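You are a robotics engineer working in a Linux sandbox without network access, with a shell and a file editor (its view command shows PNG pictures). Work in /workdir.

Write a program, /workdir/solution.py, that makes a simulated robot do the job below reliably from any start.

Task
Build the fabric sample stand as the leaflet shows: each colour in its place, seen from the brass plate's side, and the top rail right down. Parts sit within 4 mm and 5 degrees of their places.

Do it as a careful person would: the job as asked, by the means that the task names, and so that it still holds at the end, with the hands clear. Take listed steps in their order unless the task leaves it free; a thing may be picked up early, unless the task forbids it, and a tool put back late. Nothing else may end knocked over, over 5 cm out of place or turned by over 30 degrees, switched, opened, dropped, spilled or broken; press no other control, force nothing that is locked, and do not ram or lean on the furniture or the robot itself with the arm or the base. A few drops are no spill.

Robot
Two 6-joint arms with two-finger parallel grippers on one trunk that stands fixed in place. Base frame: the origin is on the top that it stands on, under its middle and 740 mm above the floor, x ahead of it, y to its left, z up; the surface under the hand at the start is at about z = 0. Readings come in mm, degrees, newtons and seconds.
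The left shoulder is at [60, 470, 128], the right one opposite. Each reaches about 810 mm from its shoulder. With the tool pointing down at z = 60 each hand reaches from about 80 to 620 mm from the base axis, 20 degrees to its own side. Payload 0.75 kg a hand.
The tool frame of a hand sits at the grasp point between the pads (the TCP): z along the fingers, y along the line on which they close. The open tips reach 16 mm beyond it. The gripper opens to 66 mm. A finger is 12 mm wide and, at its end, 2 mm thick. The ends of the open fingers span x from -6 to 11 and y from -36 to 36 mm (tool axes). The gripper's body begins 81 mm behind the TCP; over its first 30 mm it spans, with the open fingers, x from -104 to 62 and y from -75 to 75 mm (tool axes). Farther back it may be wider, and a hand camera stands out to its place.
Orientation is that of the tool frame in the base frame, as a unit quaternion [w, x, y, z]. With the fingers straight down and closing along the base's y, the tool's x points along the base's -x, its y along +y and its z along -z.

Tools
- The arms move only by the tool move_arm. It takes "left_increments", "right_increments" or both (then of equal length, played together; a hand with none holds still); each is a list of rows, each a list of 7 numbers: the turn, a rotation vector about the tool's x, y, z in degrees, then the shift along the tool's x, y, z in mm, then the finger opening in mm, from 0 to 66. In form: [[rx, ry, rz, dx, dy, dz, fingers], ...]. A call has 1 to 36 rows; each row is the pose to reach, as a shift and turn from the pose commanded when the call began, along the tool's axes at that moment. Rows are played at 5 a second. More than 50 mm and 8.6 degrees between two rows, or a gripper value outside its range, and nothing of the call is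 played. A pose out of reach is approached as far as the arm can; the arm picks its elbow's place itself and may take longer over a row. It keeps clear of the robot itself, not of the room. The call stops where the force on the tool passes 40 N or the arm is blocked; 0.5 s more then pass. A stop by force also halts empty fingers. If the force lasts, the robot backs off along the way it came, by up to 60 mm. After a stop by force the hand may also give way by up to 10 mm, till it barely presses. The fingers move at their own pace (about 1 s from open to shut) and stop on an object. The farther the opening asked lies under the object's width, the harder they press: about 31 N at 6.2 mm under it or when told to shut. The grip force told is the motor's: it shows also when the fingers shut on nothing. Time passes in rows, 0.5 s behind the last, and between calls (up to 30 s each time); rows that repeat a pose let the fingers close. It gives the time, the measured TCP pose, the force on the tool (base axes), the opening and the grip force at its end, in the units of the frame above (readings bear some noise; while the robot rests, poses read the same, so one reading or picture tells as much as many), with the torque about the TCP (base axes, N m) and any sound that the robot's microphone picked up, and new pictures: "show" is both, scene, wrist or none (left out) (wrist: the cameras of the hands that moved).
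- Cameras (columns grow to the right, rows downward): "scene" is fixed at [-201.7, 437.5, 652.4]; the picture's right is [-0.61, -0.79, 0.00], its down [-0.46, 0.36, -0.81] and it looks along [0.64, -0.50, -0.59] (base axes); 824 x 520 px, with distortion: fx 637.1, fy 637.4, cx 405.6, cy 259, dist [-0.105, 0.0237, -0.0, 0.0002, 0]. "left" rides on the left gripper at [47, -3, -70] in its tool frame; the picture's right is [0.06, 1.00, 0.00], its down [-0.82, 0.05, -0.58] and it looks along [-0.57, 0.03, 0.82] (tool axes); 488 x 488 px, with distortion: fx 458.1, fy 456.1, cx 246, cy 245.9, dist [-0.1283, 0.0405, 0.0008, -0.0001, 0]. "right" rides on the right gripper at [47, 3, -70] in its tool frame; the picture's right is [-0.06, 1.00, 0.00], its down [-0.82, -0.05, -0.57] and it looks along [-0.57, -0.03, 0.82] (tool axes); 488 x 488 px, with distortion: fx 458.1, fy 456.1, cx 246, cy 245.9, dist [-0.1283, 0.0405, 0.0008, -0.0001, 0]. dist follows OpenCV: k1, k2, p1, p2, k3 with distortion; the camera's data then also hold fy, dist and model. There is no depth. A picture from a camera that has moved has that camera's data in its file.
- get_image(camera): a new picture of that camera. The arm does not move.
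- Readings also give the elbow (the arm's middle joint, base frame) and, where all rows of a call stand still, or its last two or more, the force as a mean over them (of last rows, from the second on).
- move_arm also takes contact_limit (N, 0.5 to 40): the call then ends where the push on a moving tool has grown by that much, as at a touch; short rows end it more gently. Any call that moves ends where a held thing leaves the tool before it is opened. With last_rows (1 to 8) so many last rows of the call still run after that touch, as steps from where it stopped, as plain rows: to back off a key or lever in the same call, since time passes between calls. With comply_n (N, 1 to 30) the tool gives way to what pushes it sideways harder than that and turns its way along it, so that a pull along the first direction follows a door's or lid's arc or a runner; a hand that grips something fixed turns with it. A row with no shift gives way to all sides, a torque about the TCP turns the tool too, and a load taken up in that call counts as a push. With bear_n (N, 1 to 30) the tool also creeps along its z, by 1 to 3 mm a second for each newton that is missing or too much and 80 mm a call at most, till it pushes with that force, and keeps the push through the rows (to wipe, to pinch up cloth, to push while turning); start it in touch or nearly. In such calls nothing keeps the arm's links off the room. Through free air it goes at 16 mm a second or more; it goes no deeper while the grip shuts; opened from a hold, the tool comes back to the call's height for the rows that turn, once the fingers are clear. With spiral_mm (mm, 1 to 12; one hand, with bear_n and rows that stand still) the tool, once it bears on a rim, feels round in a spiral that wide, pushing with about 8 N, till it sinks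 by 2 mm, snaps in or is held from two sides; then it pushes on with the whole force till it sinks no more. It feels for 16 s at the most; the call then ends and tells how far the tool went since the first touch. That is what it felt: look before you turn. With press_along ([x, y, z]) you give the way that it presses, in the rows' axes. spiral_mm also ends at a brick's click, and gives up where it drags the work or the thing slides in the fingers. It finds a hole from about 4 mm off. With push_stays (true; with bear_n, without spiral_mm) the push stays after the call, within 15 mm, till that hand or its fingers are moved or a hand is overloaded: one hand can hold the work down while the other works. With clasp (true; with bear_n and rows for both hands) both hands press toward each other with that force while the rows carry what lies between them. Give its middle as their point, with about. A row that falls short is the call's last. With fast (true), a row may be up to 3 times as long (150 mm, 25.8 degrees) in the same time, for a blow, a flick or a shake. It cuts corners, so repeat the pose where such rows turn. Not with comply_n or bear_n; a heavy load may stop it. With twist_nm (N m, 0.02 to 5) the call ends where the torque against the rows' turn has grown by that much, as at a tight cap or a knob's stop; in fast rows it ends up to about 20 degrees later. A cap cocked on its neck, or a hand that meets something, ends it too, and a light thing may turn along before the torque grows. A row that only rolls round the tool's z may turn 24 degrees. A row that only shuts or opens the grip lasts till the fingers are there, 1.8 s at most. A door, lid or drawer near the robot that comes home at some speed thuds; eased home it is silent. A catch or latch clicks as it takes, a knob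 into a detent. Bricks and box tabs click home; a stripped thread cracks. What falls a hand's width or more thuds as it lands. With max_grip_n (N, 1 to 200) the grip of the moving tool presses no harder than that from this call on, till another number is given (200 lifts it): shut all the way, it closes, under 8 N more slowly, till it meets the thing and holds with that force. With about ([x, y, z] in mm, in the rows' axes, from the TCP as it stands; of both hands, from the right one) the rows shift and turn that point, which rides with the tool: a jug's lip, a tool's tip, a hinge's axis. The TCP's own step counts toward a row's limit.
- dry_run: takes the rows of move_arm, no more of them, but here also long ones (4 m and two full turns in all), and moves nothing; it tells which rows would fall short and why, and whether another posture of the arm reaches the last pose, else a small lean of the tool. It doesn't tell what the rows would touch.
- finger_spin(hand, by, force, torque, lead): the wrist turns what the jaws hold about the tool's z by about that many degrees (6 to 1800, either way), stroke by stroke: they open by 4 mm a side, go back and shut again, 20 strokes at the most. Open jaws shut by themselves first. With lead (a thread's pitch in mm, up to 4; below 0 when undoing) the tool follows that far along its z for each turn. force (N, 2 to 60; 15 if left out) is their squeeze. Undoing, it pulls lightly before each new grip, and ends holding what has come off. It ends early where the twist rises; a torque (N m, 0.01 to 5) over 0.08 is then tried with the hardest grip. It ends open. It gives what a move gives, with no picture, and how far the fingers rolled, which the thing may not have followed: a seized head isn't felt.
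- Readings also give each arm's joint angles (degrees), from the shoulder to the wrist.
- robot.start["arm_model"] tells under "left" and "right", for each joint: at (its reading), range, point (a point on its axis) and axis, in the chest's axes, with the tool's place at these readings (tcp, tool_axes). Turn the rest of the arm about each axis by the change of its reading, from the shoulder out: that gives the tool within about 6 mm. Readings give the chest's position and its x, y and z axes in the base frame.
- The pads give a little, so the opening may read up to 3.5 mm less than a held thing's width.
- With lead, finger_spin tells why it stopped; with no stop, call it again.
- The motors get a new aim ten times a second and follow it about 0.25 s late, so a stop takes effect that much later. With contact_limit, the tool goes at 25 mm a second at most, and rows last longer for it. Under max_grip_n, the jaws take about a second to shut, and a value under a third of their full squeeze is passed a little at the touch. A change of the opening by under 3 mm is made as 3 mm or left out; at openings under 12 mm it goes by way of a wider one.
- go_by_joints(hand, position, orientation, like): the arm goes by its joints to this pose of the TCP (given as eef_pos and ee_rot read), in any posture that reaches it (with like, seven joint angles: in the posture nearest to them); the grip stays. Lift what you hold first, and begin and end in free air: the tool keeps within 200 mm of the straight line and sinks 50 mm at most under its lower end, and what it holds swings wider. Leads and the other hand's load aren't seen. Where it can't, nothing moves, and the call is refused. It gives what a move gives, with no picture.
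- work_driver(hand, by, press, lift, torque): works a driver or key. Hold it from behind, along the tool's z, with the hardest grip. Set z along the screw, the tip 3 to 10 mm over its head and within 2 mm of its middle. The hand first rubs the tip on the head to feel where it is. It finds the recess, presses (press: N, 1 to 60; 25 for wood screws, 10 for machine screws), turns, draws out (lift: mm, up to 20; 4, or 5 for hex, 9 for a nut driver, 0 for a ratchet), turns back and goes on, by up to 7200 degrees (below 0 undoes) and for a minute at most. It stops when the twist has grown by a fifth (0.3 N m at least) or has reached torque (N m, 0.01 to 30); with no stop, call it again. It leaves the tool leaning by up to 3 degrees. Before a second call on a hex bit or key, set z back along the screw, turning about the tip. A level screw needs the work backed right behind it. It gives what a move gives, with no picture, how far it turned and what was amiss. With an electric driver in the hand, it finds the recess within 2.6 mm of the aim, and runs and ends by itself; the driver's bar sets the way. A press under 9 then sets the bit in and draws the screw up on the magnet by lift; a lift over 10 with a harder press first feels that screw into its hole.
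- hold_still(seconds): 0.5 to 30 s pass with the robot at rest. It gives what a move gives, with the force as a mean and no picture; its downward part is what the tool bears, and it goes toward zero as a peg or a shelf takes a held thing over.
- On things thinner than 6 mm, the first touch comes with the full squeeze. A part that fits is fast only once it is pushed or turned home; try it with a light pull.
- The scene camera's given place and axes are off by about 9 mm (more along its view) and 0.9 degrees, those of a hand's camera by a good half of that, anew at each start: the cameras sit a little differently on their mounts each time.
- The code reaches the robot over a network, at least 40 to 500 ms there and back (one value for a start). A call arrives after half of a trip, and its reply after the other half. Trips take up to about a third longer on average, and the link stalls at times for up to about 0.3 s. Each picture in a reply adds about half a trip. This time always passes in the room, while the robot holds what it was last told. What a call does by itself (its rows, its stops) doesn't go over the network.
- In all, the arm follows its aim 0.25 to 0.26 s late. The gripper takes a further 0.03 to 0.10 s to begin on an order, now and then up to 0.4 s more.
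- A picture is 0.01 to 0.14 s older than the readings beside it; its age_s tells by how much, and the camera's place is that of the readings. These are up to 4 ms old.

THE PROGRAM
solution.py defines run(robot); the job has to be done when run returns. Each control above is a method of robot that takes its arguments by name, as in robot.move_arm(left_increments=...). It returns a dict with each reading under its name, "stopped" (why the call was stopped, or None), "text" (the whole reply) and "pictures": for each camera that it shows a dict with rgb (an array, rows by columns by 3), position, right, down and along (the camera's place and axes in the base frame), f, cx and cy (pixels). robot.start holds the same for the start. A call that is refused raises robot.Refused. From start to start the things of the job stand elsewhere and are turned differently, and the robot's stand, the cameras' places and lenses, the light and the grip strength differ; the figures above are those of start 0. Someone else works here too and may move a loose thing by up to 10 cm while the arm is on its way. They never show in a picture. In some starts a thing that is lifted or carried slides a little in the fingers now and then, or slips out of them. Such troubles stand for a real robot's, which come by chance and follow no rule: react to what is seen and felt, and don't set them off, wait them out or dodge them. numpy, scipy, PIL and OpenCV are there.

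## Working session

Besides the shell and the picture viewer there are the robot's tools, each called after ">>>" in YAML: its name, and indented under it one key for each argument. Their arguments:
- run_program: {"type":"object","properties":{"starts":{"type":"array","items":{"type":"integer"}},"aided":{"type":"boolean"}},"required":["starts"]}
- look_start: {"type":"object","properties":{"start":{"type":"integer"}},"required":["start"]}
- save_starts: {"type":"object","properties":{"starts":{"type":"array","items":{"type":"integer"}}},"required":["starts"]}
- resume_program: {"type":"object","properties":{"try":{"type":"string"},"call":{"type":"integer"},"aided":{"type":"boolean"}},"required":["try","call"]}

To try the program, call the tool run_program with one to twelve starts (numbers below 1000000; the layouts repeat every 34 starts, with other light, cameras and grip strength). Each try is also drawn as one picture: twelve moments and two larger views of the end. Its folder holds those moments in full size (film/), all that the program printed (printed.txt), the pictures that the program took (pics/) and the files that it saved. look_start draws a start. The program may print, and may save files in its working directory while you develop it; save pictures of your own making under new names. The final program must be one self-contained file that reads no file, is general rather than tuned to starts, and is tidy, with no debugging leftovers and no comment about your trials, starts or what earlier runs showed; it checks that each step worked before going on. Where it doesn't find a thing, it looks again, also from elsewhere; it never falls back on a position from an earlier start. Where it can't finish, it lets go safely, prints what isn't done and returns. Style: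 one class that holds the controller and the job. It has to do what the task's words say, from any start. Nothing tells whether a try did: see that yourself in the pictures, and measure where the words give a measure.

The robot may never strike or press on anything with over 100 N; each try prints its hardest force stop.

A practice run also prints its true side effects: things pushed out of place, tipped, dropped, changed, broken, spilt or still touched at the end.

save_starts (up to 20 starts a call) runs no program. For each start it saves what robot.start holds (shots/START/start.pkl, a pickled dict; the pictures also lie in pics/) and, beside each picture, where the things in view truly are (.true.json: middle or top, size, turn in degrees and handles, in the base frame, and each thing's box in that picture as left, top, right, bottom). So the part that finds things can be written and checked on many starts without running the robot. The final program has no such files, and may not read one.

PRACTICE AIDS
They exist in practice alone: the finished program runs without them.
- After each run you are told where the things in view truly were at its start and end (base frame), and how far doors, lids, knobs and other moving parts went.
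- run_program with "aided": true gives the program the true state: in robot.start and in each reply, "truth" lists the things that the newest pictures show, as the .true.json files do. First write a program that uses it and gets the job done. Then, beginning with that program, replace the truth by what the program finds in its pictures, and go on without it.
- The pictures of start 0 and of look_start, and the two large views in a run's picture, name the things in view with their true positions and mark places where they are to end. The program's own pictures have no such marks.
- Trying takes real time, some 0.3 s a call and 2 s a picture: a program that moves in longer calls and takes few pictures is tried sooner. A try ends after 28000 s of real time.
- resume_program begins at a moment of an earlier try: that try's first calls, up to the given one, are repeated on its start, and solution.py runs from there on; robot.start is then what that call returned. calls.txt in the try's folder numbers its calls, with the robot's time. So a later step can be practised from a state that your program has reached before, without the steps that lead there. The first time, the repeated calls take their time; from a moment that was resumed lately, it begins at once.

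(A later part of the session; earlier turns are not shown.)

```bash
cd /workdir && cat src/a_head.py src/b_model.py
```

```text
"""Builds the fabric sample stand: five posts, two rows of tiles and the top rail.

Lengths are in mm and angles in degrees; a pose is a 4 x 4 matrix. The program keeps a model
of the scene as a tree of poses (arms, hand cameras, parts). A Kalman filter fits the edges of
that model to the hand cameras' pictures, which locates the parts and calibrates the arms.
"""
import contextlib
import itertools
import math
from types import SimpleNamespace

import cv2
import numpy as np
from numpy.linalg import inv, norm
from scipy.linalg import block_diag
from scipy.optimize import linear_sum_assignment
from scipy.spatial import ConvexHull
from scipy.spatial.transform import Rotation

# The arms: shoulder place, link lengths, and the joint ranges that the program uses.
SIDE = {"left": 1, "right": -1}
OTHER = {"left": "right", "right": "left"}
SHOULDER = (60.0, 470.0, 128.0)
UPPER_ARM, FOREARM, HAND = (59.55, 300.0), 300.0, 199.7
REACH = 592.0
LOWEST = np.array([-170, -95, 15, -165, 8, -168])
HIGHEST = np.array([170, 65, 170, 165, 122, 168])

# How far each joint's command must lie from where the joint is to stop, coming from above or from below.
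# The shoulder's lead also grows with the lever of the arm's weight.
LEADS = np.array([(-0.12, -0.6, -0.8, -0.15, -0.3, -0.15), (0.1, 0.25, 0.1, 0.2, 0.08, 0.15)])
LEVER_LEADS = np.array([(0, -1.65, 0, 0, 0, 0), (0, -0.35, 0, 0, 0, 0)])
OPEN = 66.0

# The leaflet: the colours from left to right as seen from the brass plate, bottom row first.
ROWS = (("yellow", "teal", "red", "black"), ("blue", "white", "green", "pink"))
PITCH = 68.0
RACK_PITCH = 48.0
BASE_TOP = 34.0
SOCKET_FLOOR = 12.0
POST_HEIGHT = 146.0
TILE_SIDE = 57.0
RAIL_POCKET = 9.5

# The attempts to bring a part in: the two directions from which it is watched, and how far aside it is aimed.
ATTEMPTS = ((10, 58, 0, 0), (58, 10, 0, 0), (15, 50, -1.2, 0), (50, 0, 1.2, 0), (25, 65, 0, 1.2), (58, 10, 0, -1.2))

# Colours relative to the table's wood, as logarithms of red, green and blue.
TINT = {
    "base": (-0.33, -0.43, -0.39), "rail": (-0.33, -0.43, -0.39), "post": (0.15, 0.1, 0.05),
    "post rack": (0.07, 0.14, 0.29), "tile rack": (0.07, 0.14, 0.29),
    "yellow": (-0.02, -0.06, -0.68), "teal": (-0.9, -0.38, -0.16), "red": (-0.19, -0.71, -0.67),
    "black": (-0.82, -0.73, -0.52), "blue": (-0.8, -0.49, 0.11), "white": (0.13, 0.22, 0.4),
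    "green": (-0.66, -0.35, -0.6), "pink": (-0.02, -0.23, -0.02),
}


def shift(x=0.0, y=0.0, z=0.0):
    pose = np.eye(4)
    pose[:3, 3] = x, y, z
    return pose


def turn(axis, degrees):
    """The pose turned about axis 0, 1 or 2."""
    c, s = math.cos(math.radians(degrees)), math.sin(math.radians(degrees))
    i, j = (axis + 1) % 3, (axis + 2) % 3
    pose = np.eye(4)
    pose[i, i], pose[i, j], pose[j, i], pose[j, j] = c, -s, s, c
    return pose


def down(heading=0.0, lean=0.0):
    """The tool pointing down and leaning toward this heading, with its camera on the low side."""
    return turn(2, heading) @ turn(1, 180 - lean)


def frame(six):
    """The pose with this shift and rotation vector."""
    pose = shift(*six[:3])
    pose[:3, :3] = cv2.Rodrigues(np.radians(np.asarray(six[3:], float)))[0]
    return pose


def coords(pose):
    """The shift and rotation vector of a pose."""
    return np.r_[pose[:3, 3], Rotation.from_matrix(pose[:3, :3]).as_rotvec(degrees=True)]


def put(pose, points):
    return points @ pose[:3, :3].T + pose[:3, 3]


def unit(vectors):
    return vectors / np.maximum(norm(vectors, axis=-1, keepdims=True), 1e-9)


def slope(function, at, step=1e-3):
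    value = function(at)
    return np.stack([(function(at + d) - value) / step for d in np.eye(len(at)) * step], -1)


def links(hand, q):
    """The frames of the six joints, the last of them at the grasp point."""
    s = -SIDE[hand]
    waist = shift(*np.multiply(SHOULDER, (1, -s, 1))) @ turn(2, s * q[0])
    shoulder = waist @ turn(1, q[1])
    elbow = shoulder @ shift(UPPER_ARM[0], 0, UPPER_ARM[1]) @ turn(1, q[2])
    forearm = elbow @ shift(z=FOREARM) @ turn(2, s * q[3])
    wrist = forearm @ turn(1, q[4])
    return waist, shoulder, elbow, forearm, wrist, wrist @ shift(z=HAND) @ turn(2, s * q[5])


def forward(hand, q):
    return links(hand, q)[5]


def inverse(hand, pose, reach=REACH):
    """The joint angles for a tool pose, or None if it is out of range."""
    s = -SIDE[hand]
    wrist = pose[:3, 3] - HAND * pose[:3, 2] - np.multiply(SHOULDER, (1, -s, 1))
    far, upper = norm(wrist), math.hypot(*UPPER_ARM)
    if not 120 < far < reach:
        return None
    bend = math.degrees(math.atan2(*UPPER_ARM))
    heading = math.degrees(math.atan2(wrist[1], wrist[0]))
    q1 = math.degrees(math.atan2(math.hypot(*wrist[:2]), wrist[2])
                      - math.acos((upper ** 2 + far ** 2 - FOREARM ** 2) / (2 * upper * far))) - bend
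    q2 = 180 + bend - math.degrees(math.acos((upper ** 2 + FOREARM ** 2 - far ** 2) / (2 * upper * FOREARM)))
    r = (turn(2, heading) @ turn(1, q1 + q2))[:3, :3].T @ pose[:3, :3]
    q3, q5 = s * np.degrees(np.arctan2((r[1, 2], r[2, 1]), (r[0, 2], -r[2, 0])))
    q = np.array([s * heading, q1, q2, q3, math.degrees(math.acos(np.clip(r[2, 2], -1, 1))), q5])
    return q if (q > LOWEST).all() and (q < HIGHEST).all() else None


def slab(x, y, z):
    """The corners of a box; each argument is a range, a half width, or for z a single height."""
    spans = [v if np.ndim(v) else (-v, v) for v in (x, y)]
    return np.array(list(itertools.product(*spans, np.atleast_1d(z))), float)


def drum(radius, z):
    """The corners of an upright eight-sided prism."""
    return np.array([put(turn(2, angle), np.array([radius, 0, h])) for angle in np.arange(22.5, 360, 45) for h in z])


def mirrored(corners, axis):
    return [corners, corners * np.where(np.arange(3) == axis, -1, 1)]


def solid(pieces, rounding=0.0, step=2.0):
    """A shape made of convex pieces: their planes, and samples along its outward edges."""
    planes, edges = [], []
    for corners in pieces:
        faces = np.unique(ConvexHull(corners).equations.round(5), axis=0)
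        planes.append(faces)
        on = np.abs(corners @ faces[:, :3].T + faces[:, 3]) < 0.01
        for i, j in itertools.combinations(range(len(faces)), 2):
            ends = corners[on[:, i] & on[:, j]]
            if len(ends) > 1:
                along = unit(np.cross(faces[i, :3], faces[j, :3]))
                a, b = ends[np.argsort(ends @ along)[[0, -1]]]
                count = max(1, round(norm(b - a) / step))
                edges += [(a + (b - a) * (k + 0.5) / count, along, faces[i, :3], faces[j, :3]) for k in range(count)]
    most = max(map(len, planes))
    planes = np.array([np.pad(p, ((0, most - len(p)), (0, 0)), "edge") for p in planes])
    points, along, one, two = np.swapaxes(edges, 0, 1)
    cos = (one * two).sum(1, keepdims=True)
    bare = np.ones(len(points), bool)
    for a, b in ((one, two), (two, one)):
        bare &= clearance(planes, points + 0.2 * a - 0.3 * unit(b - cos * a)) > 0
    planes[..., 3] -= rounding
    corners = np.vstack(pieces)
    skin = np.vstack([corners, (points + rounding * (one + two))[bare][::math.ceil(8 / step)]])
    low, high = corners.min(0) - rounding, corners.max(0) + rounding
    return SimpleNamespace(planes=planes, points=points[bare], along=along[bare], step=step, rounding=rounding,
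                           faces=np.stack([one, two], 1)[bare], sharp=cos[bare, 0] < 0.5, skin=skin,
                           low=low, high=high, box=slab(*np.c_[low, high]))


def clearance(planes, points):
    """About how far each point lies outside a shape; below zero inside it."""
    return (planes[..., :3] @ points.T + planes[..., 3:]).max(1).min(0)


def shadowed(planes, points, eye, slack):
    """Whether the shape, grown by slack, lies between each point and the eye."""
    near = planes[..., :3] @ points.T + planes[..., 3:] - slack
    drop = near - (planes[..., :3] @ eye + planes[..., 3] - slack)[..., None]
    cross = near / np.where(np.abs(drop) < 1e-9, 1e-9, drop)
    enter = np.where(drop > -1e-9, cross, 0).max(1).clip(0)
    leave = np.where(drop > -1e-9, 1, cross).min(1).clip(None, 1)
    return (enter < leave).any(0)


def camera_pose(picture):
    pose = shift(*picture["position"])
    pose[:3, :3] = Rotation.from_matrix(np.c_[picture["right"], picture["down"], picture["along"]]).as_matrix()
    return pose


def project(view, points):
    """The pixels of points that are given in the camera's frame."""
    k1, k2, p1, p2 = view.dist[:4]
    depth = np.maximum(points[..., 2], 1)
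    x, y = points[..., 0] / depth, points[..., 1] / depth
    r = np.minimum(x * x + y * y, 1.5)
    gain = 1 + k1 * r + k2 * r * r
    return np.stack([x * gain + 2 * p1 * x * y + p2 * (r + 2 * x * x),
                     y * gain + 2 * p2 * x * y + p1 * (r + 2 * y * y)], -1) * view.focus + view.centre


def pick(image, pixels, *layer):
    """The image's values at these pixels; outside of it, those of its border."""
    rows, columns = image.shape[len(layer):][:2]
    index = (pixels + 0.5).astype(int)
    return image[(*layer, index[..., 1].clip(0, rows - 1), index[..., 0].clip(0, columns - 1))]


def edge_gaps(view, pixels, normals):
    """How far each pixel lies from a strong edge that runs across its normal."""
    return pick(view.gaps, pixels, np.round(np.arctan2(normals[..., 1], normals[..., 0]) * 8 / np.pi).astype(int) % 8)


def shades(logs):
    """Brightness and two weighted colour differences from logarithms of red, green and blue."""
    return np.asarray(logs, np.float32) @ np.float32([[1 / 3, 3, 0], [1 / 3, -3, 2], [1 / 3, 0, -2]])


def separation(movers, poses, fixed, far=40.0):
    """For each pose of some moving shapes, their least distance from fixed shapes."""
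    least = np.full(len(poses), float(far))
    for shape, local in movers:
        places = poses @ local
        for other, pose in fixed:
            into = inv(pose) @ places
            centres = into[:, :3, :3] @ (shape.low + shape.high) / 2 + into[:, :3, 3]
            apart = norm(np.maximum(other.low - centres, centres - other.high).clip(0), axis=1)
            near = np.flatnonzero(apart < norm(shape.high - shape.low) / 2 + far)
            for probe, body, moves in ((shape, other, into[near]), (other, shape, inv(into[near]))):
                points = probe.skin @ moves[:, :3, :3].transpose(0, 2, 1) + moves[:, None, :3, 3]
                index = np.nonzero(((points > body.low - far) & (points < body.high + far)).all(-1))
                np.minimum.at(least, near[index[0]], clearance(body.planes, points[index]))
    return least


def make_shapes():
    """The parts stand on z = 0 with their row along y; the hand's pieces are in tool axes."""
    ribs = [-170, *np.add.outer(PITCH * np.arange(-2, 3), (-10.4, 10.4)).ravel(), 170]
    base = mirrored(slab((11.4, 50), 170, (0, BASE_TOP)), 0)
    base += [slab(11.4, span, (SOCKET_FLOOR, BASE_TOP)) for span in np.reshape(ribs, (-1, 2))]
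    base += [slab(11.4, 170, (0, SOCKET_FLOOR))]
    flange = np.vstack([slab((6.5, 11), 10, (21, POST_HEIGHT - 4)), slab((8.5, 10), 8.8, POST_HEIGHT)])
    web = np.vstack([slab(7, 5, (21, POST_HEIGHT - 6)), slab(7, 3, POST_HEIGHT)])
    foot = np.vstack([slab(11, 10, (2, 21)), slab(10, 9, 0)])
    finger = np.vstack([slab((-4, 6), (0, 2), 16), slab((-26, 26), (4, 25), -44), slab(21, (7, 27), -81)])
    palm = [slab((-27, 23), 75, (-102, -81)), slab((-38, 30), 32, (-230, -102)), slab((23, 60), 13, (-88, -64)),
            slab((-110, -27), 25, (-140, -90))]
    leaflet = np.vstack([slab((190, 390), (-300, 135), 0), slab((320, 390), (-300, 135), 270)])
    bystanders = np.vstack([slab((-100, 375), (540, 900), (0, 50)), slab((-100, 375), (640, 900), 160)])
    walls = [slab((375, 400), 900, (0, 900)), slab((-600, 400), (-690, -665), (0, 900))]
    mounts = [drum(radius, z) + (SHOULDER[0], side * SHOULDER[1], 0)
              for radius, z in ((114, (0, 12)), (70, (0, 150))) for side in (1, -1)]
    return {
        "base": solid(base),
        "post": solid([*mirrored(flange, 0), web, foot]),
        "tile": solid([slab(3.2, TILE_SIDE / 2 - 2.8, (2.8, TILE_SIDE - 2.8))], rounding=2.8),
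        "rail": solid([slab(17, 153, (0, 20))]),
        "post rack": solid([slab(30, 120, (0, 28))]),
        "tile rack": solid([slab(95, 39, (0, 20))]),
        "finger": solid([finger], step=5),
        "palm": solid(palm, step=10),
        "link": solid([slab(42, 42, (-30, FOREARM + 30))], step=25),
        "robot": solid([slab(55, 55, (0, 900)), *mounts], step=40),
        "backdrop": solid([leaflet, bystanders, *walls], step=20),
        "table": solid([slab(1500, 1500, (-500, -2.5))], step=3000),
    }


def make_grips():
    """The ways to hold each kind of part: the tool's pose in its frame, its width there, and a cost."""
    def grip(tool, width, cost):
        return SimpleNamespace(tool=tool, width=width, cost=cost)

    post = [grip(shift(z=POST_HEIGHT - 18) @ down(heading, lean) @ shift(z=-back), 22 if heading % 180 else 20,
                 abs(lean - 20) / 150 + back / 20 + (0 if heading % 180 else 0.2))
            for heading, lean, back in itertools.product((0, 90, 180, 270), (-45, 0, 15, 25, 35, 45, 60), (0, 8))
            if heading % 180 or abs(lean) > 30]
    post += [grip(shift(z=height) @ down(heading, lean) @ shift(z=-12), 22 if heading % 180 else 20, 1.5)
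             for heading, lean, height in itertools.product((0, 90, 180, 270), (-90, 90), (45, 80, 115))]
    tile = [grip(turn(2, heading) @ shift(-back, 0, TILE_SIDE - deep) @ down(0, lean), 12, lean / 200 + cost)
            for heading, lean, (back, deep, cost) in itertools.product(
                (90, 270), (0, 10, 20, 30, 40), ((0, 8, 0), (6, 8, 0.06), (16, 2, 0.6)))]
    tile += [grip(shift(z=TILE_SIDE - 24) @ down(heading, lean) @ shift(z=-back), TILE_SIDE, 1)
             for heading, (lean, back) in itertools.product((0, 180), ((55, 12), (65, 12), (90, 13), (-90, 13)))]
    rail = [grip(shift(0, along, 21) @ down(heading, lean), 34, lean / 100 + abs(along) / 50)
            for heading, lean, along in itertools.product((90, 270), (0, 10, 20, 30), (0, -60, 60, -115, 115))]
    return {"post": post, "tile": tile, "rail": rail}


def make_rests(kind):
    """The poses in which a thing can come to rest on the table."""
    if kind == "post":
        return [np.eye(4)] + [turn(2, yaw) @ shift(-POST_HEIGHT / 2, 0, height) @ turn(1, 90) @ turn(2, roll)
                              for yaw in (0, 180) for roll, height in ((0, 11), (90, 10))]
    return [np.eye(4)] + [shift(-TILE_SIDE / 2, 0, 6) @ turn(1, 90)] * (kind == "tile")


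def make_seat(parent, local, rim=0.0, fall=0.0, cost=0.0):
    """A place for a part, which enters it at the height of the rim and may slide down the last of the fall."""
    return SimpleNamespace(parent=parent, local=local, rim=rim, fall=fall, cost=cost)


def both_ways(seat):
    return seat, make_seat(seat.parent, seat.local @ turn(2, 180), seat.rim, seat.fall, seat.cost + 0.6)


def backed_off(tool):
    return shift(z=15) @ tool @ shift(z=-45)


class StandBuilder:
    """The controller and the job."""

    def __init__(self, robot):
        self.robot = robot
        self.random = np.random.default_rng(0)
        self.shapes, self.grips = make_shapes(), make_grips()
        self.nodes, self.arms = {}, {}
        self.state, self.spread = np.zeros(0), np.zeros((0, 0))
        for hand in SIDE:
            picture = robot.start["pictures"][hand]
            lens = SimpleNamespace(eye=hand + " eye", dist=picture["dist"], size=np.array(picture["rgb"].shape[1::-1]),
                                   focus=np.array([picture["f"], picture["fy"]]),
                                   centre=np.array([picture["cx"], picture["cy"]]))
            self.arms[hand] = SimpleNamespace(q=None, aim=None, gap=OPEN, opening=OPEN, lens=lens, synced=False,
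                                              leads=LEADS.copy(), way=np.ones(6, int), grip=None)
            self.attach(hand + " arm", None, None, (1, 1, 1, 2.5, 2, 3.5))
            self.attach(hand + " posture", hand + " arm", np.eye(4), np.zeros(6))
            self.attach(hand, hand + " posture", np.eye(4), np.zeros(6))
        self.read(robot.start)
        for hand in SIDE:
            mount = inv(self.pose(hand)) @ camera_pose(robot.start["pictures"][hand])
            self.attach(hand + " eye", hand, mount, (5, 5, 7, 0.5, 0.5, 0.5))

    # ------------------------------------------------------------------ the model of the scene

    def attach(self, name, parent, local, sigma, kind=None):
        """Puts a thing into the model, or anew: at a pose in its parent's frame, this uncertain."""
        if name not in self.nodes:
            self.nodes[name] = SimpleNamespace(slot=slice(len(self.state), len(self.state) + 6), kind=kind,
                                               tint=shades(TINT.get(kind, (0, 0, 0))))
            self.state, self.spread = np.r_[self.state, np.zeros(6)], block_diag(self.spread, np.zeros((6, 6)))
        node = self.nodes[name]
        node.parent, node.local = parent, local
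        self.state[node.slot] = self.spread[node.slot] = self.spread[:, node.slot] = 0
        self.spread[node.slot, node.slot] = np.diag(np.square(sigma))

    def forget(self, name, kind=None):
        """Marks a thing as not found yet."""
        self.attach(name, None, shift(z=-999), np.zeros(6), kind)

    def loosen(self, name, sigma, axes=None):
        """Adds to the uncertainty of a thing's pose, along its own axes or those of the given pose."""
        offset = np.eye(4) if axes is None else inv(axes) @ self.pose(name)
        rates = slope(lambda six: coords(inv(offset) @ frame(six) @ offset), np.zeros(6)) * sigma
        slot = self.nodes[name].slot
        self.spread[slot, slot] += rates @ rates.T

    def nudge(self, name, move):
        """Moves a thing in the model, along its own axes."""
        node = self.nodes[name]
        estimate = frame(self.state[node.slot])
        node.local = node.local @ estimate @ move @ inv(estimate)

    def pose(self, name):
        """The estimated pose of a thing in the base frame."""
        if name is None:
            return np.eye(4)
        node = self.nodes[name]
        if node.local is None:
            hand = name.split()[0]
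            return forward(hand, self.joints(hand))
        return self.pose(node.parent) @ node.local @ frame(self.state[node.slot])

    def twists(self, name):
        """How each entry of the state moves a thing: velocity at the origin, and spin."""
        if name is None:
            return np.zeros((6, len(self.state)))
        node = self.nodes[name]
        result = self.twists(node.parent)
        if node.local is None:
            hand = name.split()[0]
            joints = np.array(links(hand, self.joints(hand)))
            axes = np.where(np.array([1, 0, 0, 1, 0, 1])[:, None], -SIDE[hand] * joints[:, :3, 2], joints[:, :3, 1])
            spins = np.radians(axes)
            result[:, node.slot] = np.c_[np.cross(joints[:, :3, 3], spins), spins].T
        else:
            pose = self.pose(name)
            axes, spins = pose[:3, :3].T, np.radians(pose[:3, :3].T)
            result[:, node.slot] = np.block([[axes, 0 * axes], [np.cross(pose[:3, 3], spins), spins]]).T
        return result

    def joints(self, hand):
        """The estimated true joint angles."""
        return self.arms[hand].q + self.state[self.nodes[hand + " arm"].slot]

    def hand_bodies(self, pose, opening):
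        finger = self.shapes["finger"]
        sides = [np.diag([1, side, 1, 1]) @ shift(y=opening / 2) for side in (1, -1)]
        return [(self.shapes["palm"], pose)] + [(finger, pose @ side) for side in sides]

    def parts(self):
        return [name for name, node in self.nodes.items() if node.kind]

    def shape(self, name):
        return self.shapes[self.nodes[name].kind]

    def read(self, reply):
        """Takes in a reply. The readings of the tool and its camera sharpen the joint angles."""
        for hand, arm in self.arms.items():
            tool = shift(*reply[hand + "_eef_pos"])
            tool[:3, :3] = Rotation.from_quat(np.roll(reply[hand + "_ee_rot"], -1)).as_matrix()
            weights = np.array([0.4, 0.4, 0.4, 1, 1, 1])
            if hand in reply.get("pictures", {}) and hand + " eye" in self.nodes:
                tool = camera_pose(reply["pictures"][hand]) @ inv(self.nodes[hand + " eye"].local)
                weights = np.array([0.4, 0.4, 0.4, 4, 4, 4])

            def misfit(q):
                return coords(inv(tool) @ forward(hand, q)) * weights

            q = np.delete(reply[hand + "_joint angles"], 2)
            rates = slope(misfit, q)
            arm.q = q - np.linalg.solve(rates.T @ rates + np.eye(6), rates.T @ misfit(q))
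            arm.opening = reply[hand + "_opening"]
            self.attach(hand, hand + " posture", np.eye(4), (0.15, 0.15, 0.15, 0.04, 0.04, 0.04))
        for hand, arm in self.arms.items():
            if arm.grip and arm.opening < arm.grip.width - 6:
                name = self.load(hand)
                self.attach(name, None, self.pose(name), np.zeros(6))
                arm.grip, arm.synced, self.arms[OTHER[hand]].synced = None, False, False
                raise InterruptedError(f"the {self.nodes[name].kind} slipped out of the fingers")
        return reply
```

```bash
cd /workdir && cat src/c_vision.py
```

```text
    # ------------------------------------------------------------------ seeing

    def view(self, hand):
        """A new picture of a hand's camera, with its edges sorted by direction."""
        still = {hand + "_increments": [[0, 0, 0, 0, 0, 0, self.arms[hand].gap]]}
        picture = self.read(self.robot.move_arm(**still, show="wrist"))["pictures"][hand]
        light = cv2.GaussianBlur(picture["rgb"].astype(np.float32), (0, 0), 0.6) + 25
        image = shades(np.log(light))
        soft = cv2.GaussianBlur(image, (0, 0), 1.0)
        dx, dy = cv2.Sobel(soft, -1, 1, 0) / 8, cv2.Sobel(soft, -1, 0, 1) / 8
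        tensor = (dx * dx - dy * dy).sum(-1) + 2j * (dx * dy).sum(-1)
        gradient = np.sqrt(tensor) * 4000
        edges = cv2.Canny(np.int16(gradient.real), np.int16(gradient.imag), 45, 90, L2gradient=True) > 0
        gaps = [cv2.distanceTransform(np.uint8(~edges | (np.cos(np.angle(tensor) - k * np.pi / 4) < 0.75)),
                                      cv2.DIST_L2, 3) for k in range(8)]
        return SimpleNamespace(**vars(self.arms[hand].lens), light=light, gaps=np.array(gaps),
                               colours=cv2.GaussianBlur(image, (0, 0), 1.5))

    def visible(self, view, points, margin=4):
        """Which points lie in the picture with nothing of the model in front of them."""
        eye = self.pose(view.eye)
        inside = put(inv(eye), points)
        pixels = project(view, inside)
        clear = (inside[:, 2] > 30) & (pixels > margin).all(1) & (pixels < view.size - 1 - margin).all(1)
        bodies = [(self.shape(name), self.pose(name), -0.4) for name in self.parts()]
        for hand, arm in self.arms.items():
            palm, *fingers = self.hand_bodies(self.pose(hand), arm.opening)
            bodies += [(*body, 1.5) for body in fingers + [palm] * (view.eye != hand + " eye")]
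        for shape, pose, slack in bodies:
            back = inv(pose)
            clear[clear] = ~shadowed(shape.planes, put(back, points[clear]), put(back, eye[:3, 3]),
                                     slack - shape.rounding / 2)
        return clear

    def outline(self, view, names):
        """Samples on the visible edges of these things, some pixels apart."""
        eye, rows = self.pose(view.eye), []
        for owner, name in enumerate(names):
            shape, pose = self.shape(name), self.pose(name)
            sight = put(inv(pose), eye[:3, 3]) - shape.points
            facing = np.einsum("nfk,nk->nf", shape.faces, unit(sight))
            rim = (facing.max(1) > 0) & (facing.min(1) <= 0)
            crease = (facing.min(1) > 0.25) & shape.sharp & (shape.rounding == 0)
            across = np.cross(shape.along, unit(sight))
            spacing = shape.step * norm(across, axis=1) * view.focus[0] / norm(sight, axis=1)
            across = unit(across) * np.sign((across * shape.faces.sum(1)).sum(1, keepdims=True))
            keep = (rim | crease) & (np.diff(np.floor(np.cumsum(spacing) / 7), prepend=0) > 0)
            points = shape.points + shape.rounding * across
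            end = (self.nodes[name].kind == "rail") & (np.abs(shape.along[:, 1]) < 0.5)
            rows.append(np.c_[points, shape.along, put(pose, points), rim, end, np.full(len(rim), owner)][keep])
        rows = np.vstack(rows)
        rows = rows[self.visible(view, rows[:, 6:9])]
        return SimpleNamespace(names=names, local=rows[:, :3], along=rows[:, 3:6], rim=rows[:, 9] > 0,
                               end=rows[:, 10] > 0, owner=rows[:, 11].astype(int))

    def linearise(self, view, samples):
        """The samples' pixels and normals, and how the state moves them along those normals."""
        back = inv(self.pose(view.eye))
        poses = np.array([self.pose(name) for name in samples.names])[samples.owner]
        points = np.einsum("nij,nj->ni", poses[:, :3, :3], samples.local) + poses[:, :3, 3]
        pixels = project(view, put(back, points))
        flow = np.stack([project(view, put(back, points + d)) - pixels for d in np.eye(3) * 0.01], -1) / 0.01
        normals = unit(np.einsum("nij,njk,nk->ni", flow, poses[:, :3, :3], samples.along))[:, ::-1] * (1, -1)
        push = np.einsum("ni,nij->nj", normals, flow)
        wrench = np.c_[push, np.cross(points, push)]
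        rates, own = np.zeros((len(points), len(self.state))), self.twists(view.eye)
        for owner, name in enumerate(samples.names):
            rates[samples.owner == owner] = wrench[samples.owner == owner] @ (self.twists(name) - own)
        return points, pixels, normals, rates

    def guesses(self, view, samples):
        """Different states that bring the model near to the picture's edges, by random searches in its uncertainty."""
        points, _, normals, rates = self.linearise(view, samples)
        doubt = math.sqrt(np.percentile(((rates @ self.spread) * rates).sum(1), 80))
        if doubt < 2.5:
            yield self.state
            return
        moves = self.twists(samples.names[0]) - self.twists(view.eye)
        values, vectors = np.linalg.eigh(moves @ self.spread @ moves.T)
        roots = np.sqrt(np.maximum(values, 1e-12))
        prior, modes, changes = self.state, (vectors * roots).T, self.spread @ moves.T @ (vectors / roots)
        some = slice(None, None, len(points) // 150 + 1)
        back = inv(self.pose(view.eye))
        flows = (modes[:, None, :3] + np.cross(modes[:, None, 3:], points[some])) @ back[:3, :3].T
        points, normals, taken = put(back, points[some]), normals[some], []
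        for _ in range(3):
            tries = self.random.normal(0, 1.2, (4000, 6))
            for cap in np.geomspace(np.clip(doubt / 2, 4, 12), 2.5, 6):
                pixels = project(view, points + np.tensordot(tries, flows, 1))
                cost = np.minimum(edge_gaps(view, pixels, normals) / cap, 1).mean(1) + 0.004 * (tries ** 2).sum(1)
                cost += sum((((pixels - earlier) * normals).sum(-1) ** 2).mean(1) < 5 for earlier in taken)
                best = tries[np.argsort(cost)[:40]]
                a, b, c = best[self.random.integers(40, size=(3, 800))]
                tries = np.vstack([best, a + (b - c) * self.random.uniform(0.1, 0.6, (800, 1))])
            taken.append(pixels[cost.argmin()])
            yield prior + changes @ best[0]

    def edges_near(self, view, pixels, normals, reach):
        """The sharp edge nearest to each sample along its normal: its pixel, and whether there is one."""
        steps = np.arange(-reach - 4, reach + 4.1, 0.5)
        lines = pixels[:, None] + steps[:, None] * normals[:, None]
        sideways = normals[:, None, ::-1] * (1, -1)
        profile = np.mean([cv2.remap(view.light, np.float32(lines + k * sideways), None, cv2.INTER_LINEAR,
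                                     borderMode=cv2.BORDER_REPLICATE) for k in (-3, -1.5, 0, 1.5, 3)], 0)
        profile = shades(profile / profile.mean(1, keepdims=True))
        narrow, wide = profile[:, 8:-4] - profile[:, 4:-8], profile[:, 12:] - profile[:, :-12]
        strength = ((narrow - wide / 3) * unit(narrow)).sum(-1)
        before, here, after = strength[:, :-2], strength[:, 1:-1], strength[:, 2:]
        offsets = steps[7:-7] + 0.25 * (before - after) / np.minimum(before - 2 * here + after, -1e-6)
        merit = np.where((here > before) & (here >= after) & (here > 0.018),
                         np.sqrt(here.clip(0)) * np.exp(-(steps[7:-7] / reach) ** 2), 0)
        choice = np.arange(len(pixels)), merit.argmax(1)
        found = merit[choice] > 0
        return pixels + (offsets[choice] * found)[:, None] * normals, found

    def refine(self, view, samples, prior):
        """Moves the state onto the nearest edges. Returns its new uncertainty, and which samples lie on an edge."""
        for reach in (6, 4, 3, 2):
            points, pixels, normals, rates = self.linearise(view, samples)
            targets, found = self.edges_near(view, pixels, normals, reach)
            noise = np.hypot(1, 0.25 * view.focus[0] / norm(points - self.pose(view.eye)[:3, 3], axis=1))
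            noise[points[:, 2] < 1.5] *= 4
            start, gaps, rates = self.state, ((targets - pixels) * normals).sum(1) / noise, rates / noise[:, None]
            for _ in range(3):
                misses = gaps - rates @ (self.state - start)
                weighted = rates.T * (found / (1 + (2.5 * misses / reach) ** 2) ** 2)
                gain = np.linalg.solve(np.eye(len(prior)) + self.spread @ weighted @ rates, self.spread)
                self.state = prior + gain @ (weighted @ (gaps + rates @ (start - prior)))
        found &= ~samples.end | (edge_gaps(view, pixels, normals) < 3)
        return (gain + gain.T) / 2, found & (np.abs(gaps - rates @ (self.state - start)) < 0.9)

    def fit(self, view, names, least=0.5):
        """Updates the model from a picture of these things; tells for each the share of its outline found.

        The update is dropped if less than the least share of all their outlines is found.
        The rail's ends count apart, since its long edges match wherever it lies along them.
        """
        def share(chosen):
            ends = chosen & samples.end
            return good[chosen].sum() / max(chosen.sum(), 8) * (good[ends].sum() + 1) / (ends.sum() + 1)

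        prior, samples = self.state, self.outline(view, names)
        best = prior, self.spread, dict.fromkeys(names, 0.0)
        for guess in self.guesses(view, samples) if len(samples.owner) >= 12 else ():
            self.state = guess
            samples = self.outline(view, names)
            if samples.rim.sum() < 8:
                continue
            spread, good = self.refine(view, samples, prior)
            if good[samples.rim].mean() > least:
                least = good[samples.rim].mean() + 0.04
                shares = {name: share(samples.rim & (samples.owner == owner)) for owner, name in enumerate(names)}
                best = self.state, spread, shares
            if least > 0.94:
                break
        self.state, self.spread, shares = best
        return shares

    def agreement(self, view, name, move):
        """How well the picture shows a thing's edges, if it were moved in this way."""
        self.nudge(name, move)
        samples = self.outline(view, [name])
        _, pixels, normals, _ = self.linearise(view, samples)
        self.nudge(name, inv(move))
        return (1 - edge_gaps(view, pixels, normals).clip(0.5, 4) / 2) @ (samples.rim * (1 + 2 * samples.end))

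    def centre(self, view, name):
        """Slides the model's rail along itself to where its ends are seen."""
        prior = self.state.copy(), self.spread.copy()
        self.loosen(name, (1, 0, 3, 3, 1, 1))
        self.fit(view, [name])
        best = max((shift(y=along) for along in range(-120, 121, 2)), key=lambda move: self.agreement(view, name, move))
        self.state, self.spread = prior
        self.nudge(name, best)

    def tint(self, view, name):
        """The colour of a tile, relative to the table around it."""
        shape, pose = self.shape(name), self.pose(name)
        skin = self.random.uniform(shape.low * (3, 0.7, 0) + (0, 0, 18), shape.high * (3, 0.7, 1.3), (600, 3))
        table = (pose[:3, 3] + self.random.uniform(-150, 150, (600, 3))) * (1, 1, 0)
        medians = []
        for points in (put(pose, skin.clip(shape.low, shape.high)), table):
            seen = self.visible(view, points)
            points = put(inv(self.pose(view.eye)), points[seen] if seen.any() else points)
            medians.append(np.median(pick(view.colours, project(view, points)), 0))
        return medians[0] - medians[1]

    def relief(self, points):
        """The heights of the base and the racks at these points of the table."""
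        heights = np.zeros(len(points))
        for name in self.parts():
            if self.nodes[name].parent is None and self.pose(name)[2, 3] > -9:
                high = self.shape(name).high
                heights[(np.abs(put(inv(self.pose(name)), points)[:, :2]) < high[:2]).all(1)] = high[2]
        return heights

    def likeness(self, view, name, table):
        """How well each pixel has a thing's colour, leaving out known things of that colour."""
        back, tint = inv(self.pose(view.eye)), self.nodes[name].tint
        wood = np.median(pick(view.colours, project(view, put(back, table))), 0)
        likeness = np.exp(-(((view.colours - wood - tint) / (0.25 + 0.4 * norm(tint)) * (0.6, 1, 1)) ** 2).sum(-1))
        for other in self.parts():
            corners = put(back @ self.pose(other), self.shape(other).box)
            if norm(self.nodes[other].tint - tint) < 0.1 and self.pose(other)[2, 3] > -9 and corners[:, 2].min() > 30:
                cv2.fillConvexPoly(likeness, cv2.convexHull(np.int32(project(view, corners))), 0)
        return likeness

    def sweep(self, view, name, rest, around, yaws):
        """The likeliest poses of a thing that rests in this way, by the edges and the colours along its top's rim."""
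        eye, corners = np.float32(self.pose(view.eye)), put(rest, self.shape(name).box)
        low, high = corners.min(0), corners.max(0)
        counts = np.clip((high - low)[1::-1] / 18, 4, 9).astype(int)
        rim, out = [], []
        for axis, side in itertools.product((0, 1), (0, 1)):
            for share in (np.arange(counts[axis]) + 0.5) / counts[axis]:
                rim.append(np.r_[low[:2] + (high - low)[:2] * np.roll((side, share), axis), high[2]])
                out.append(np.eye(3)[axis] * (2 * side - 1))
        grid = np.mgrid[-200:201:4, -200:201:4, 0:1].reshape(3, -1).T + np.r_[around[:2], 0.0]
        table = grid[self.visible(view, grid)]
        likeness = self.likeness(view, name, table if len(table) else grid)
        plain = 1 - 0.7 * np.median(likeness)
        grid[:, 2] = self.relief(grid) * (rest[2, 2] < 0.5)
        grid = grid[self.visible(view, grid, -60)]
        grid = grid[clearance(self.shapes["backdrop"].planes, put(inv(self.pose("base")), grid + (0, 0, 2))) > 25]
        found = []
        for yaw in yaws:
            spin = np.float32(turn(2, yaw))
            points, normals = np.float32(grid[:, None] + put(spin, np.array(rim))), put(spin, np.float32(out))
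            beside = points + 5 * normals
            beside[..., 2] -= high[2] * (((eye[:3, 3] - points) * normals).sum(-1) > 0)
            pixels, inner, outer, ahead = (project(view, put(inv(eye), place)) for place in (
                points, points - 4.5 * normals, beside, points + np.cross(normals, np.float32([0, 0, 1]))))
            contrast = pick(likeness, inner) * ((1 - 0.7 * pick(likeness, outer)) / plain).clip(0, 1)
            near = (1 - edge_gaps(view, pixels, (pixels - ahead)[..., ::-1] * (-1, 1)) / 7).clip(0.25) * contrast
            score = (near * ((pixels > 0) & (pixels < view.size)).all(-1)).mean(1)
            found += [(score[i], shift(*grid[i]) @ turn(2, yaw) @ rest) for i in np.argsort(-score)[:3]]
        best = []
        for score, pose in sorted(found, key=lambda entry: -entry[0]):
            if all(np.abs(coords(inv(pose) @ other)).max() > 14 for _, other in best):
                best.append((score, pose))
        return best[:4]
```

```bash
cd /workdir && cat src/d_motion.py
```

```text
    # ------------------------------------------------------------------ moving

    def load(self, hand):
        """The name of the part in this hand, or None."""
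        return next((name for name in self.parts() if self.nodes[name].parent == hand), None)

    def kit(self, skip):
        return [(self.shape(name), self.pose(name)) for name in self.parts() if name != skip]

    def things(self, skip):
        """The shapes of all that stands on the table, but for one part."""
        return self.kit(skip) + [(self.shapes["robot"], np.eye(4)), (self.shapes["backdrop"], self.pose("base"))]

    def scenery(self, skip):
        return self.things(skip) + [(self.shapes["table"], np.eye(4))]

    def arm_bodies(self, hand):
        forearm = self.shapes["link"], links(hand, self.joints(hand))[2]
        return [forearm, *self.hand_bodies(self.pose(hand), self.arms[hand].opening)]

    def obstacles(self, hand):
        return self.scenery(self.load(hand)) + self.arm_bodies(OTHER[hand])

    def room(self, hand, path, fixed):
        """The free space around the hand, its load and its forearm along a path of joint angles."""
        movers = self.hand_bodies(np.eye(4), max(self.arms[hand].gap, self.arms[hand].opening))
        load = self.load(hand)
        if load:
            movers.append((self.shape(load), inv(self.pose(hand)) @ self.pose(load)))
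        frames = np.array([links(hand, q) for q in path])
        return np.minimum(separation(movers, frames[:, 5], fixed),
                          separation([(self.shapes["link"], np.eye(4))], frames[:, 2], fixed))

    def leads(self, hand, q, resting=False):
        """How far the command must lie from these joint angles, for the ways that the joints now turn."""
        arm = self.arms[hand]
        lever = math.sin(math.radians(q[1] + 11)) + 0.6 * math.sin(math.radians(q[1] + q[2]))
        leads = arm.leads + lever * LEVER_LEADS
        return np.where(resting, leads.mean(0), leads[arm.way, np.arange(6)])

    def allowed(self, hand, tool):
        """Whether the robot's own guard lets the hand take this pose, and a little more, close to the arm's foot."""
        arm, inward = self.arms[hand], np.multiply(SHOULDER, (1, SIDE[hand], 0)) - tool[:3, 3]
        if norm(inward[:2]) > 230:
            return True
        q = inverse(hand, shift(*4 * unit(inward)) @ tool)
        if q is None:
            return False
        q -= self.joints(hand) - arm.q
        row = [*np.roll(coords(inv(arm.aim) @ forward(hand, q + self.leads(hand, q, True))), 3).tolist(), 26]
        return "no clear posture" not in self.robot.dry_run(**{hand + "_increments": [row]})["text"]

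    def sync(self, hand):
        """Ties the command to a known pose; rows are only ever relative to the last command."""
        arm = self.arms[hand]
        aim = forward(hand, arm.q + self.leads(hand, arm.q))
        arm.aim = aim
        with contextlib.suppress(self.robot.Refused):
            self.read(self.robot.go_by_joints(
                hand=hand, position=aim[:3, 3].tolist(), like=np.insert(arm.q, 2, 0).tolist(),
                orientation=np.roll(Rotation.from_matrix(aim[:3, :3]).as_quat(), 1).tolist()))
            arm.synced = True

    def follow(self, hand, path, learn=True, **options):
        """Runs through these true joint angles, leading each joint by its friction. False if stopped."""
        arm, each = self.arms[hand], np.arange(6)
        if not arm.synced:
            self.sync(hand)
        before = arm.q
        path = np.array([*path, path[-1]]) - (self.joints(hand) - before)
        moved = np.abs(path - before) > 0.04
        resting = ~moved.any(0)
        arm.way = np.where(resting, arm.way, path[moved.argmax(0), each] > before)
        turned, aims, longest = before.copy(), [arm.aim], 8
        for q in [before, *path]:
            moved = np.abs(q - turned) > 0.04
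            arm.way[moved], turned[moved] = (q > turned)[moved], q[moved]
            start, step = aims[-1], coords(inv(aims[-1]) @ forward(hand, q + self.leads(hand, q, resting)))
            count, longest = int(max(norm(step[:3]) / longest, norm(step[3:]) / 8.3)) + 1, 48
            aims += [start @ frame(step * (k + 1) / count) for k in range(count)]
        for first in range(1, len(aims), 36):
            batch = aims[first:first + 36]
            rows = [[*np.roll(coords(inv(arm.aim) @ aim), 3).tolist(), arm.gap] for aim in batch]
            reply = self.read(self.robot.move_arm(**{hand + "_increments": rows}, **options))
            arm.aim = batch[-1]
            if reply["stopped"] or "reach" in reply["text"]:
                arm.synced = False
                return False
        if learn and arm.synced:
            miss = (q - arm.q).clip(-0.8, 0.8) * ~resting
            miss *= (np.abs(arm.q - before) > 0.1) | (miss * (2 * arm.way - 1) > 0)
            arm.leads[arm.way, each] += miss * (0.4, 0.5, 0.4, 0.4, 0.4, 0.4)
            arm.leads[1 - arm.way, each] += miss * (0.3, 0.0, 0.1, 0.35, 0.3, 0.3)
            arm.leads = LEADS + (arm.leads - LEADS).clip(-1, 1)
        return True

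    def straight(self, hand, start, goal, step=8.0):
        """The joint angles along a straight line that slows toward its end, or None if out of range."""
        move = coords(inv(start) @ goal)
        count = int(max(norm(move[:3]) / step, norm(move[3:]) / 4)) + 1
        shares = 1 - np.linspace(1, 0, count + 1)[1:] ** 1.4
        path = [inverse(hand, start @ frame(move * share), REACH + 8) for share in shares]
        return None if any(q is None for q in path) else path

    def slide(self, hand, goal, step=8.0, **options):
        start = self.pose(hand + " arm")
        path = self.straight(hand, start, goal @ inv(self.pose(hand)) @ start, step)
        return path is not None and self.follow(hand, path, **options)

    def arc(self, hand, points):
        """How far these points move for each degree by which the shoulder alone lowers the arm."""
        shoulder = links(hand, self.joints(hand))[1]
        return np.cross(np.radians(shoulder[:3, 1]), points - shoulder[:3, 3])

    def dip(self, hand, point, drop):
        """Lowers a point that the hand carries by the shoulder alone, so that no lag can lead it astray."""
        change = np.eye(6)[1] * drop / -self.arc(hand, point)[2]
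        shares = np.linspace(0, 1, int(abs(drop) / 2) + 2)[1:]
        return self.follow(hand, self.joints(hand) + np.outer(shares, change), learn=False)

    def trim(self, hand, goal, tips, within, above=0.0, tries=6):
        """Corrects the pose till a dip from this far above would bring these points of the tool to their goals.

        Tells whether it was right already.
        """
        def misfit(q):
            pose = forward(hand, q + np.eye(6)[1] * above / -arcs[:, 2].mean()) @ settled
            misses = put(pose, tips) - put(goal, tips)
            misses[:, :2] -= misses[:, 2:] * arcs[:, :2] / arcs[:, 2:]
            return np.r_[(misses / (within, within, 2.5)).ravel(), coords(pose @ inv(goal))[3:]]

        settled, arcs = inv(self.pose(hand + " arm")) @ self.pose(hand), self.arc(hand, put(goal, tips))
        for attempt in range(tries):
            q = self.joints(hand)
            if np.abs(misfit(q)).max() < 1:
                return attempt == 0
            rates = slope(misfit, q)
            costs = np.diag(1 / np.square([1, 0.4, 0.3, 1, 1, 1]))
            if not self.follow(hand, [q - np.linalg.solve(rates.T @ rates + costs, rates.T @ misfit(q))]):
                break
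        return False

    def route(self, hand, goal):
        """A free path of joint angles to the goal, if need be by way of raised postures, or None."""
        start, fixed = self.joints(hand), self.obstacles(hand)
        ends = self.room(hand, [start, goal], fixed)
        for attempt in range(120):
            vias = []
            if attempt:
                lift = np.array([0, -1, -0.3, 0, 0.6, 0]) * self.random.uniform(4, 12 + attempt / 2, (2, 1))
                shares = np.sort(self.random.uniform(-0.3, 1.3, (2, 1)).clip(0, 1), 0)
                vias = start + (goal - start) * shares + lift + self.random.normal(0, attempt / 8, (2, 6))
                vias = vias.clip(LOWEST + 2, HIGHEST - 2)
            path = [start]
            for a, b in itertools.pairwise([start, *vias, goal]):
                count = int(norm((b - a) * (2, 2, 1.5, 1, 1, 1)) / 6) + 1
                path += list(np.linspace(a, b, count + 1)[1:])
            path = np.array(path)
            run = np.r_[0, np.cumsum(norm(np.diff(path, axis=0) * (2, 2, 1.5, 1, 1, 1), axis=1))]
            needed = np.minimum(ends[0] - 2 + 0.5 * run, ends[1] - 2 + 0.5 * (run[-1] - run)).clip(None, 25)
            if (self.room(hand, path, fixed) >= needed).all():
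                shares = np.linspace(0, 1, int(run[-1] / 6) + 3)[1:]
                eased = run[-1] * (0.3 * shares + 0.7 * shares ** 2 * (3 - 2 * shares))
                return np.stack([np.interp(eased, run, column) for column in path.T], 1)
        return None

    def travel(self, hand, goal):
        """Goes to these joint angles through free air."""
        path = self.route(hand, goal)
        self.attach(hand + " posture", hand + " arm", np.eye(4), (0.4, 0.4, 0.4, 0.1, 0.1, 0.1))
        return path is not None and self.follow(hand, path)

    def fingers(self, hand, gap):
        self.arms[hand].gap = float(min(gap, OPEN))
        self.read(self.robot.move_arm(**{hand + "_increments": [[0, 0, 0, 0, 0, 0, self.arms[hand].gap]] * 2}))

    def vantage(self, hand, points, distance, heading, dip, roll=0.0, floor=0.0):
        """Joint angles from which the hand's camera sees these points, about this far and this way."""
        arm, fixed = self.arms[hand], self.obstacles(hand)
        mount = inv(self.pose(hand)) @ self.pose(hand + " eye")
        now, offsets = arm.q, self.joints(hand) - arm.q
        changes = self.random.normal(0, 1, (400, 6)) * np.linspace(0, 2.5, 400)[:, None]
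        best, least, judged = None, np.inf, 0
        for change in changes[np.argsort(norm(changes, axis=1))]:
            far, yaw, pitch, spin, *aside = (distance, heading, dip, roll, 0, 8) + change * (30, 15, 7, 25, 4, 4)
            eye = (shift(*np.mean(points, 0)) @ turn(2, yaw) @ turn(1, 90 + pitch) @ shift(z=-far)
                   @ turn(2, 90 + spin) @ turn(1, aside[0]) @ turn(0, -aside[1]))
            tool = eye @ inv(mount)
            q = inverse(hand, tool, REACH - 10)
            if q is None or tool[2, 3] < floor or self.room(hand, [q], fixed)[0] < 30:
                continue
            arm.q = q - offsets
            cost = 1 - self.visible(arm.lens, points, 15).mean() + 0.03 * norm(change)
            arm.q, judged = now, judged + 1
            if cost < least:
                best, least = q, cost
            if least <= 0.03 * norm(change) + 1e-6 or judged > 40:
                break
        return best

    def look(self, hand, points, distance, heading, dip, roll=0.0, floor=0.0):
        """Takes the hand to a vantage on these points and returns its view, or None."""
        q = self.vantage(hand, points, distance, heading, dip, roll, floor)
        return self.view(hand) if q is not None and self.travel(hand, q) else None
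```

```bash
cd /workdir && cat src/e_survey.py
```

```text
    # ------------------------------------------------------------------ finding things

    def heading(self, hand, point):
        """The direction from the hand's shoulder to a point."""
        return math.degrees(math.atan2(point[1] - SIDE[hand] * SHOULDER[1], point[0] - SHOULDER[0]))

    def hands_near(self, point):
        return sorted(SIDE, key=lambda hand: -SIDE[hand] * point[1])

    def family(self, name):
        """A thing and the parts that stand in it."""
        return [name] + [part for part in self.parts() if self.nodes[part].parent == name]

    def park(self, hand):
        return self.travel(hand, inverse(hand, shift(250, 380 * SIDE[hand], 290) @ down(-20 * SIDE[hand], 10)))

    def lay(self, name, pose, doubt):
        """Puts a thing on the model's table, this uncertain along it."""
        upright = np.abs(pose[2, :3]) > 0.7
        self.attach(name, None, pose, np.r_[np.where(upright, 0.4, doubt), np.where(upright, min(doubt, 4), 0.08)])

    def spot(self, view, name, around, yaws, doubt):
        """Seeks a thing on the table in one picture and moves it to its best match; tells how good that is."""
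        node = self.nodes[name]
        best, outcome = 0.0, (node.parent, node.local, self.state.copy(), self.spread.copy())
        prior = outcome[2:]
        self.forget(name)
        fixed = self.kit(name)
        found = [entry for rest in make_rests(node.kind) for entry in self.sweep(view, name, rest, around, yaws)]
        for score, pose in found:
            self.state, self.spread = map(np.copy, prior)
            self.lay(name, pose, doubt)
            shares = self.fit(view, self.family(name))
            merit = math.sqrt(score) * shares[name] ** (4 if len(shares) == 1 else 2)
            if merit > best and separation([(self.shape(name), np.eye(4))], self.pose(name)[None], fixed)[0] > -8:
                best, outcome = merit, (None, pose, self.state, self.spread)
        node.parent, node.local, self.state, self.spread = outcome
        return best

    def find(self, hand, name, spots, yaws, doubt=5.0):
        """Looks over these spots in turn till the thing is seen well. Returns that view, or None."""
        for place in spots:
            points = np.array([[*place, 0.0]])
            for centred in (False, True, True):
                view = self.look(hand, points, 430, self.heading(hand, points.mean(0)), 62, floor=215)
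                merit = self.spot(view, name, points.mean(0), yaws, doubt) if view else 0
                if merit < 0.12:
                    break
                points = put(self.pose(name), self.shape(name).box)
                points = points[points[:, 2] > points[:, 2].mean()] + (0, 0, 1)
                points += 10 * unit(points - points.mean(0))
                if merit > 0.3 and (centred or self.visible(view, points).all()):
                    return view
        return None

    def search(self, name, last):
        """Seeks a thing on the table around the pose where it last was. Returns the hand that saw it, or None."""
        spots = last[:2, 3] + np.array([(0, 0), (0, 150), (0, -150), (-130, 0), (130, 0)])
        for hand in self.hands_near(last[:3, 3]):
            self.park(OTHER[hand])
            if self.find(hand, name, spots, coords(last)[5] + np.arange(-90, 90, 4)):
                return hand
        return None

    def confirm(self, name, hand, times):
        """Whether a part is seen where the model has it, from so many of three vantages."""
        node, shape = self.nodes[name], self.shape(name)
        for left, swing, dip in ((3, 0, 35), (2, 25, 50), (1, -15, 22)):
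            if not 0 < times <= left:
                break
            points = put(self.pose(name), slab(0, 0.6 * shape.high[1], np.multiply((0.4, 1), shape.high[2])))
            heading = -20 * SIDE[hand] if node.parent == "base" else self.heading(hand, points[0])
            points -= (shape.high[0] + 2) * turn(2, 0 if node.parent == "base" else heading)[:3, 0]
            view = self.look(hand, points, 260 + shape.high.max() / 1.2, heading - SIDE[hand] * swing, dip)
            self.loosen(hand + " posture", (1, 1, 1, 0.15, 0.15, 0.15))
            if view and self.fit(view, self.family(node.parent or name))[name] > 0.65:
                off = norm((self.tint(view, name) - node.tint) * (0.3, 1, 1)) if node.kind == "tile" else 0
                times -= off < 0.25 + 0.3 * norm(node.tint[1:])
        return times == 0

    def calibrate(self, hand):
        """Views the base with the wrist in very different postures, which shows the joints' offsets."""
        side = SIDE[hand]
        for along, distance, swing, dip, roll in ((0, 400, 0, 58, 0), (30, 300, 40, 50, 45), (60, 290, -35, 68, -55),
                                                  (0, 300, 0, 32, 0), (40, 280, 45, 60, -60), (40, 330, 0, 75, 120)):
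            points = put(self.pose("base"), np.array([[0, side * along + y, BASE_TOP + 1] for y in (-60, 0, 60)]))
            view = self.look(hand, points, distance, self.heading(hand, points[1]) + side * swing, dip, side * roll, 190)
            if view:
                self.fit(view, ["base"], 0.6)

    def find_tiles(self, hand):
        """Finds the rack of tiles on this hand's side, and reads their colours."""
        rack = hand + " rack"
        self.forget(rack, "tile rack")
        for k in range(4):
            self.attach(f"{hand} tile {k}", rack, shift(RACK_PITCH * (k - 1.5), 0, 6), (0.7, 1, 0.3, 0.3, 1, 1.5), "tile")
        spots = [(x, y * SIDE[hand]) for x, y in ((270, 270), (160, 270), (360, 320), (270, 150))]
        view = self.find(hand, rack, spots, range(-54, 55, 3))
        for name in self.family(rack)[1:] if view else ():
            self.nodes[name].tint = self.tint(view, name)
        return view

    def find_posts(self):
        self.forget("post rack", "post rack")
        for k in range(5):
            self.attach(f"post {k}", "post rack", shift(0, RACK_PITCH * (k - 2), 8), (0.6, 0.6, 0.3, 0.4, 0.4, 1.5), "post")
        return self.find("left", "post rack", [(490, 240), (480, 350), (480, 130)], range(-54, 55, 3))

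    def find_rail(self):
        self.forget("rail", "rail")
        return self.find("right", "rail", [(440, -200), (440, -350), (420, -50)], range(-45, 46, 3))

    def survey(self):
        """Finds the base, calibrates both arms on it, and finds the racks and the rail."""
        self.forget("base", "base")
        for hand in sorted(SIDE, key=lambda hand: SIDE[hand] * self.pose(hand)[1, 3]):
            self.park(hand)
        if not self.find("right", "base", [(320, -50), (300, -200), (300, 50)], range(-30, 31, 3), 25):
            return False
        for hand, find_rest in (("right", self.find_rail), ("left", self.find_posts)):
            self.calibrate(hand)
            if not (self.find_tiles(hand) and find_rest()):
                return False
            self.park(hand)
        return True
```

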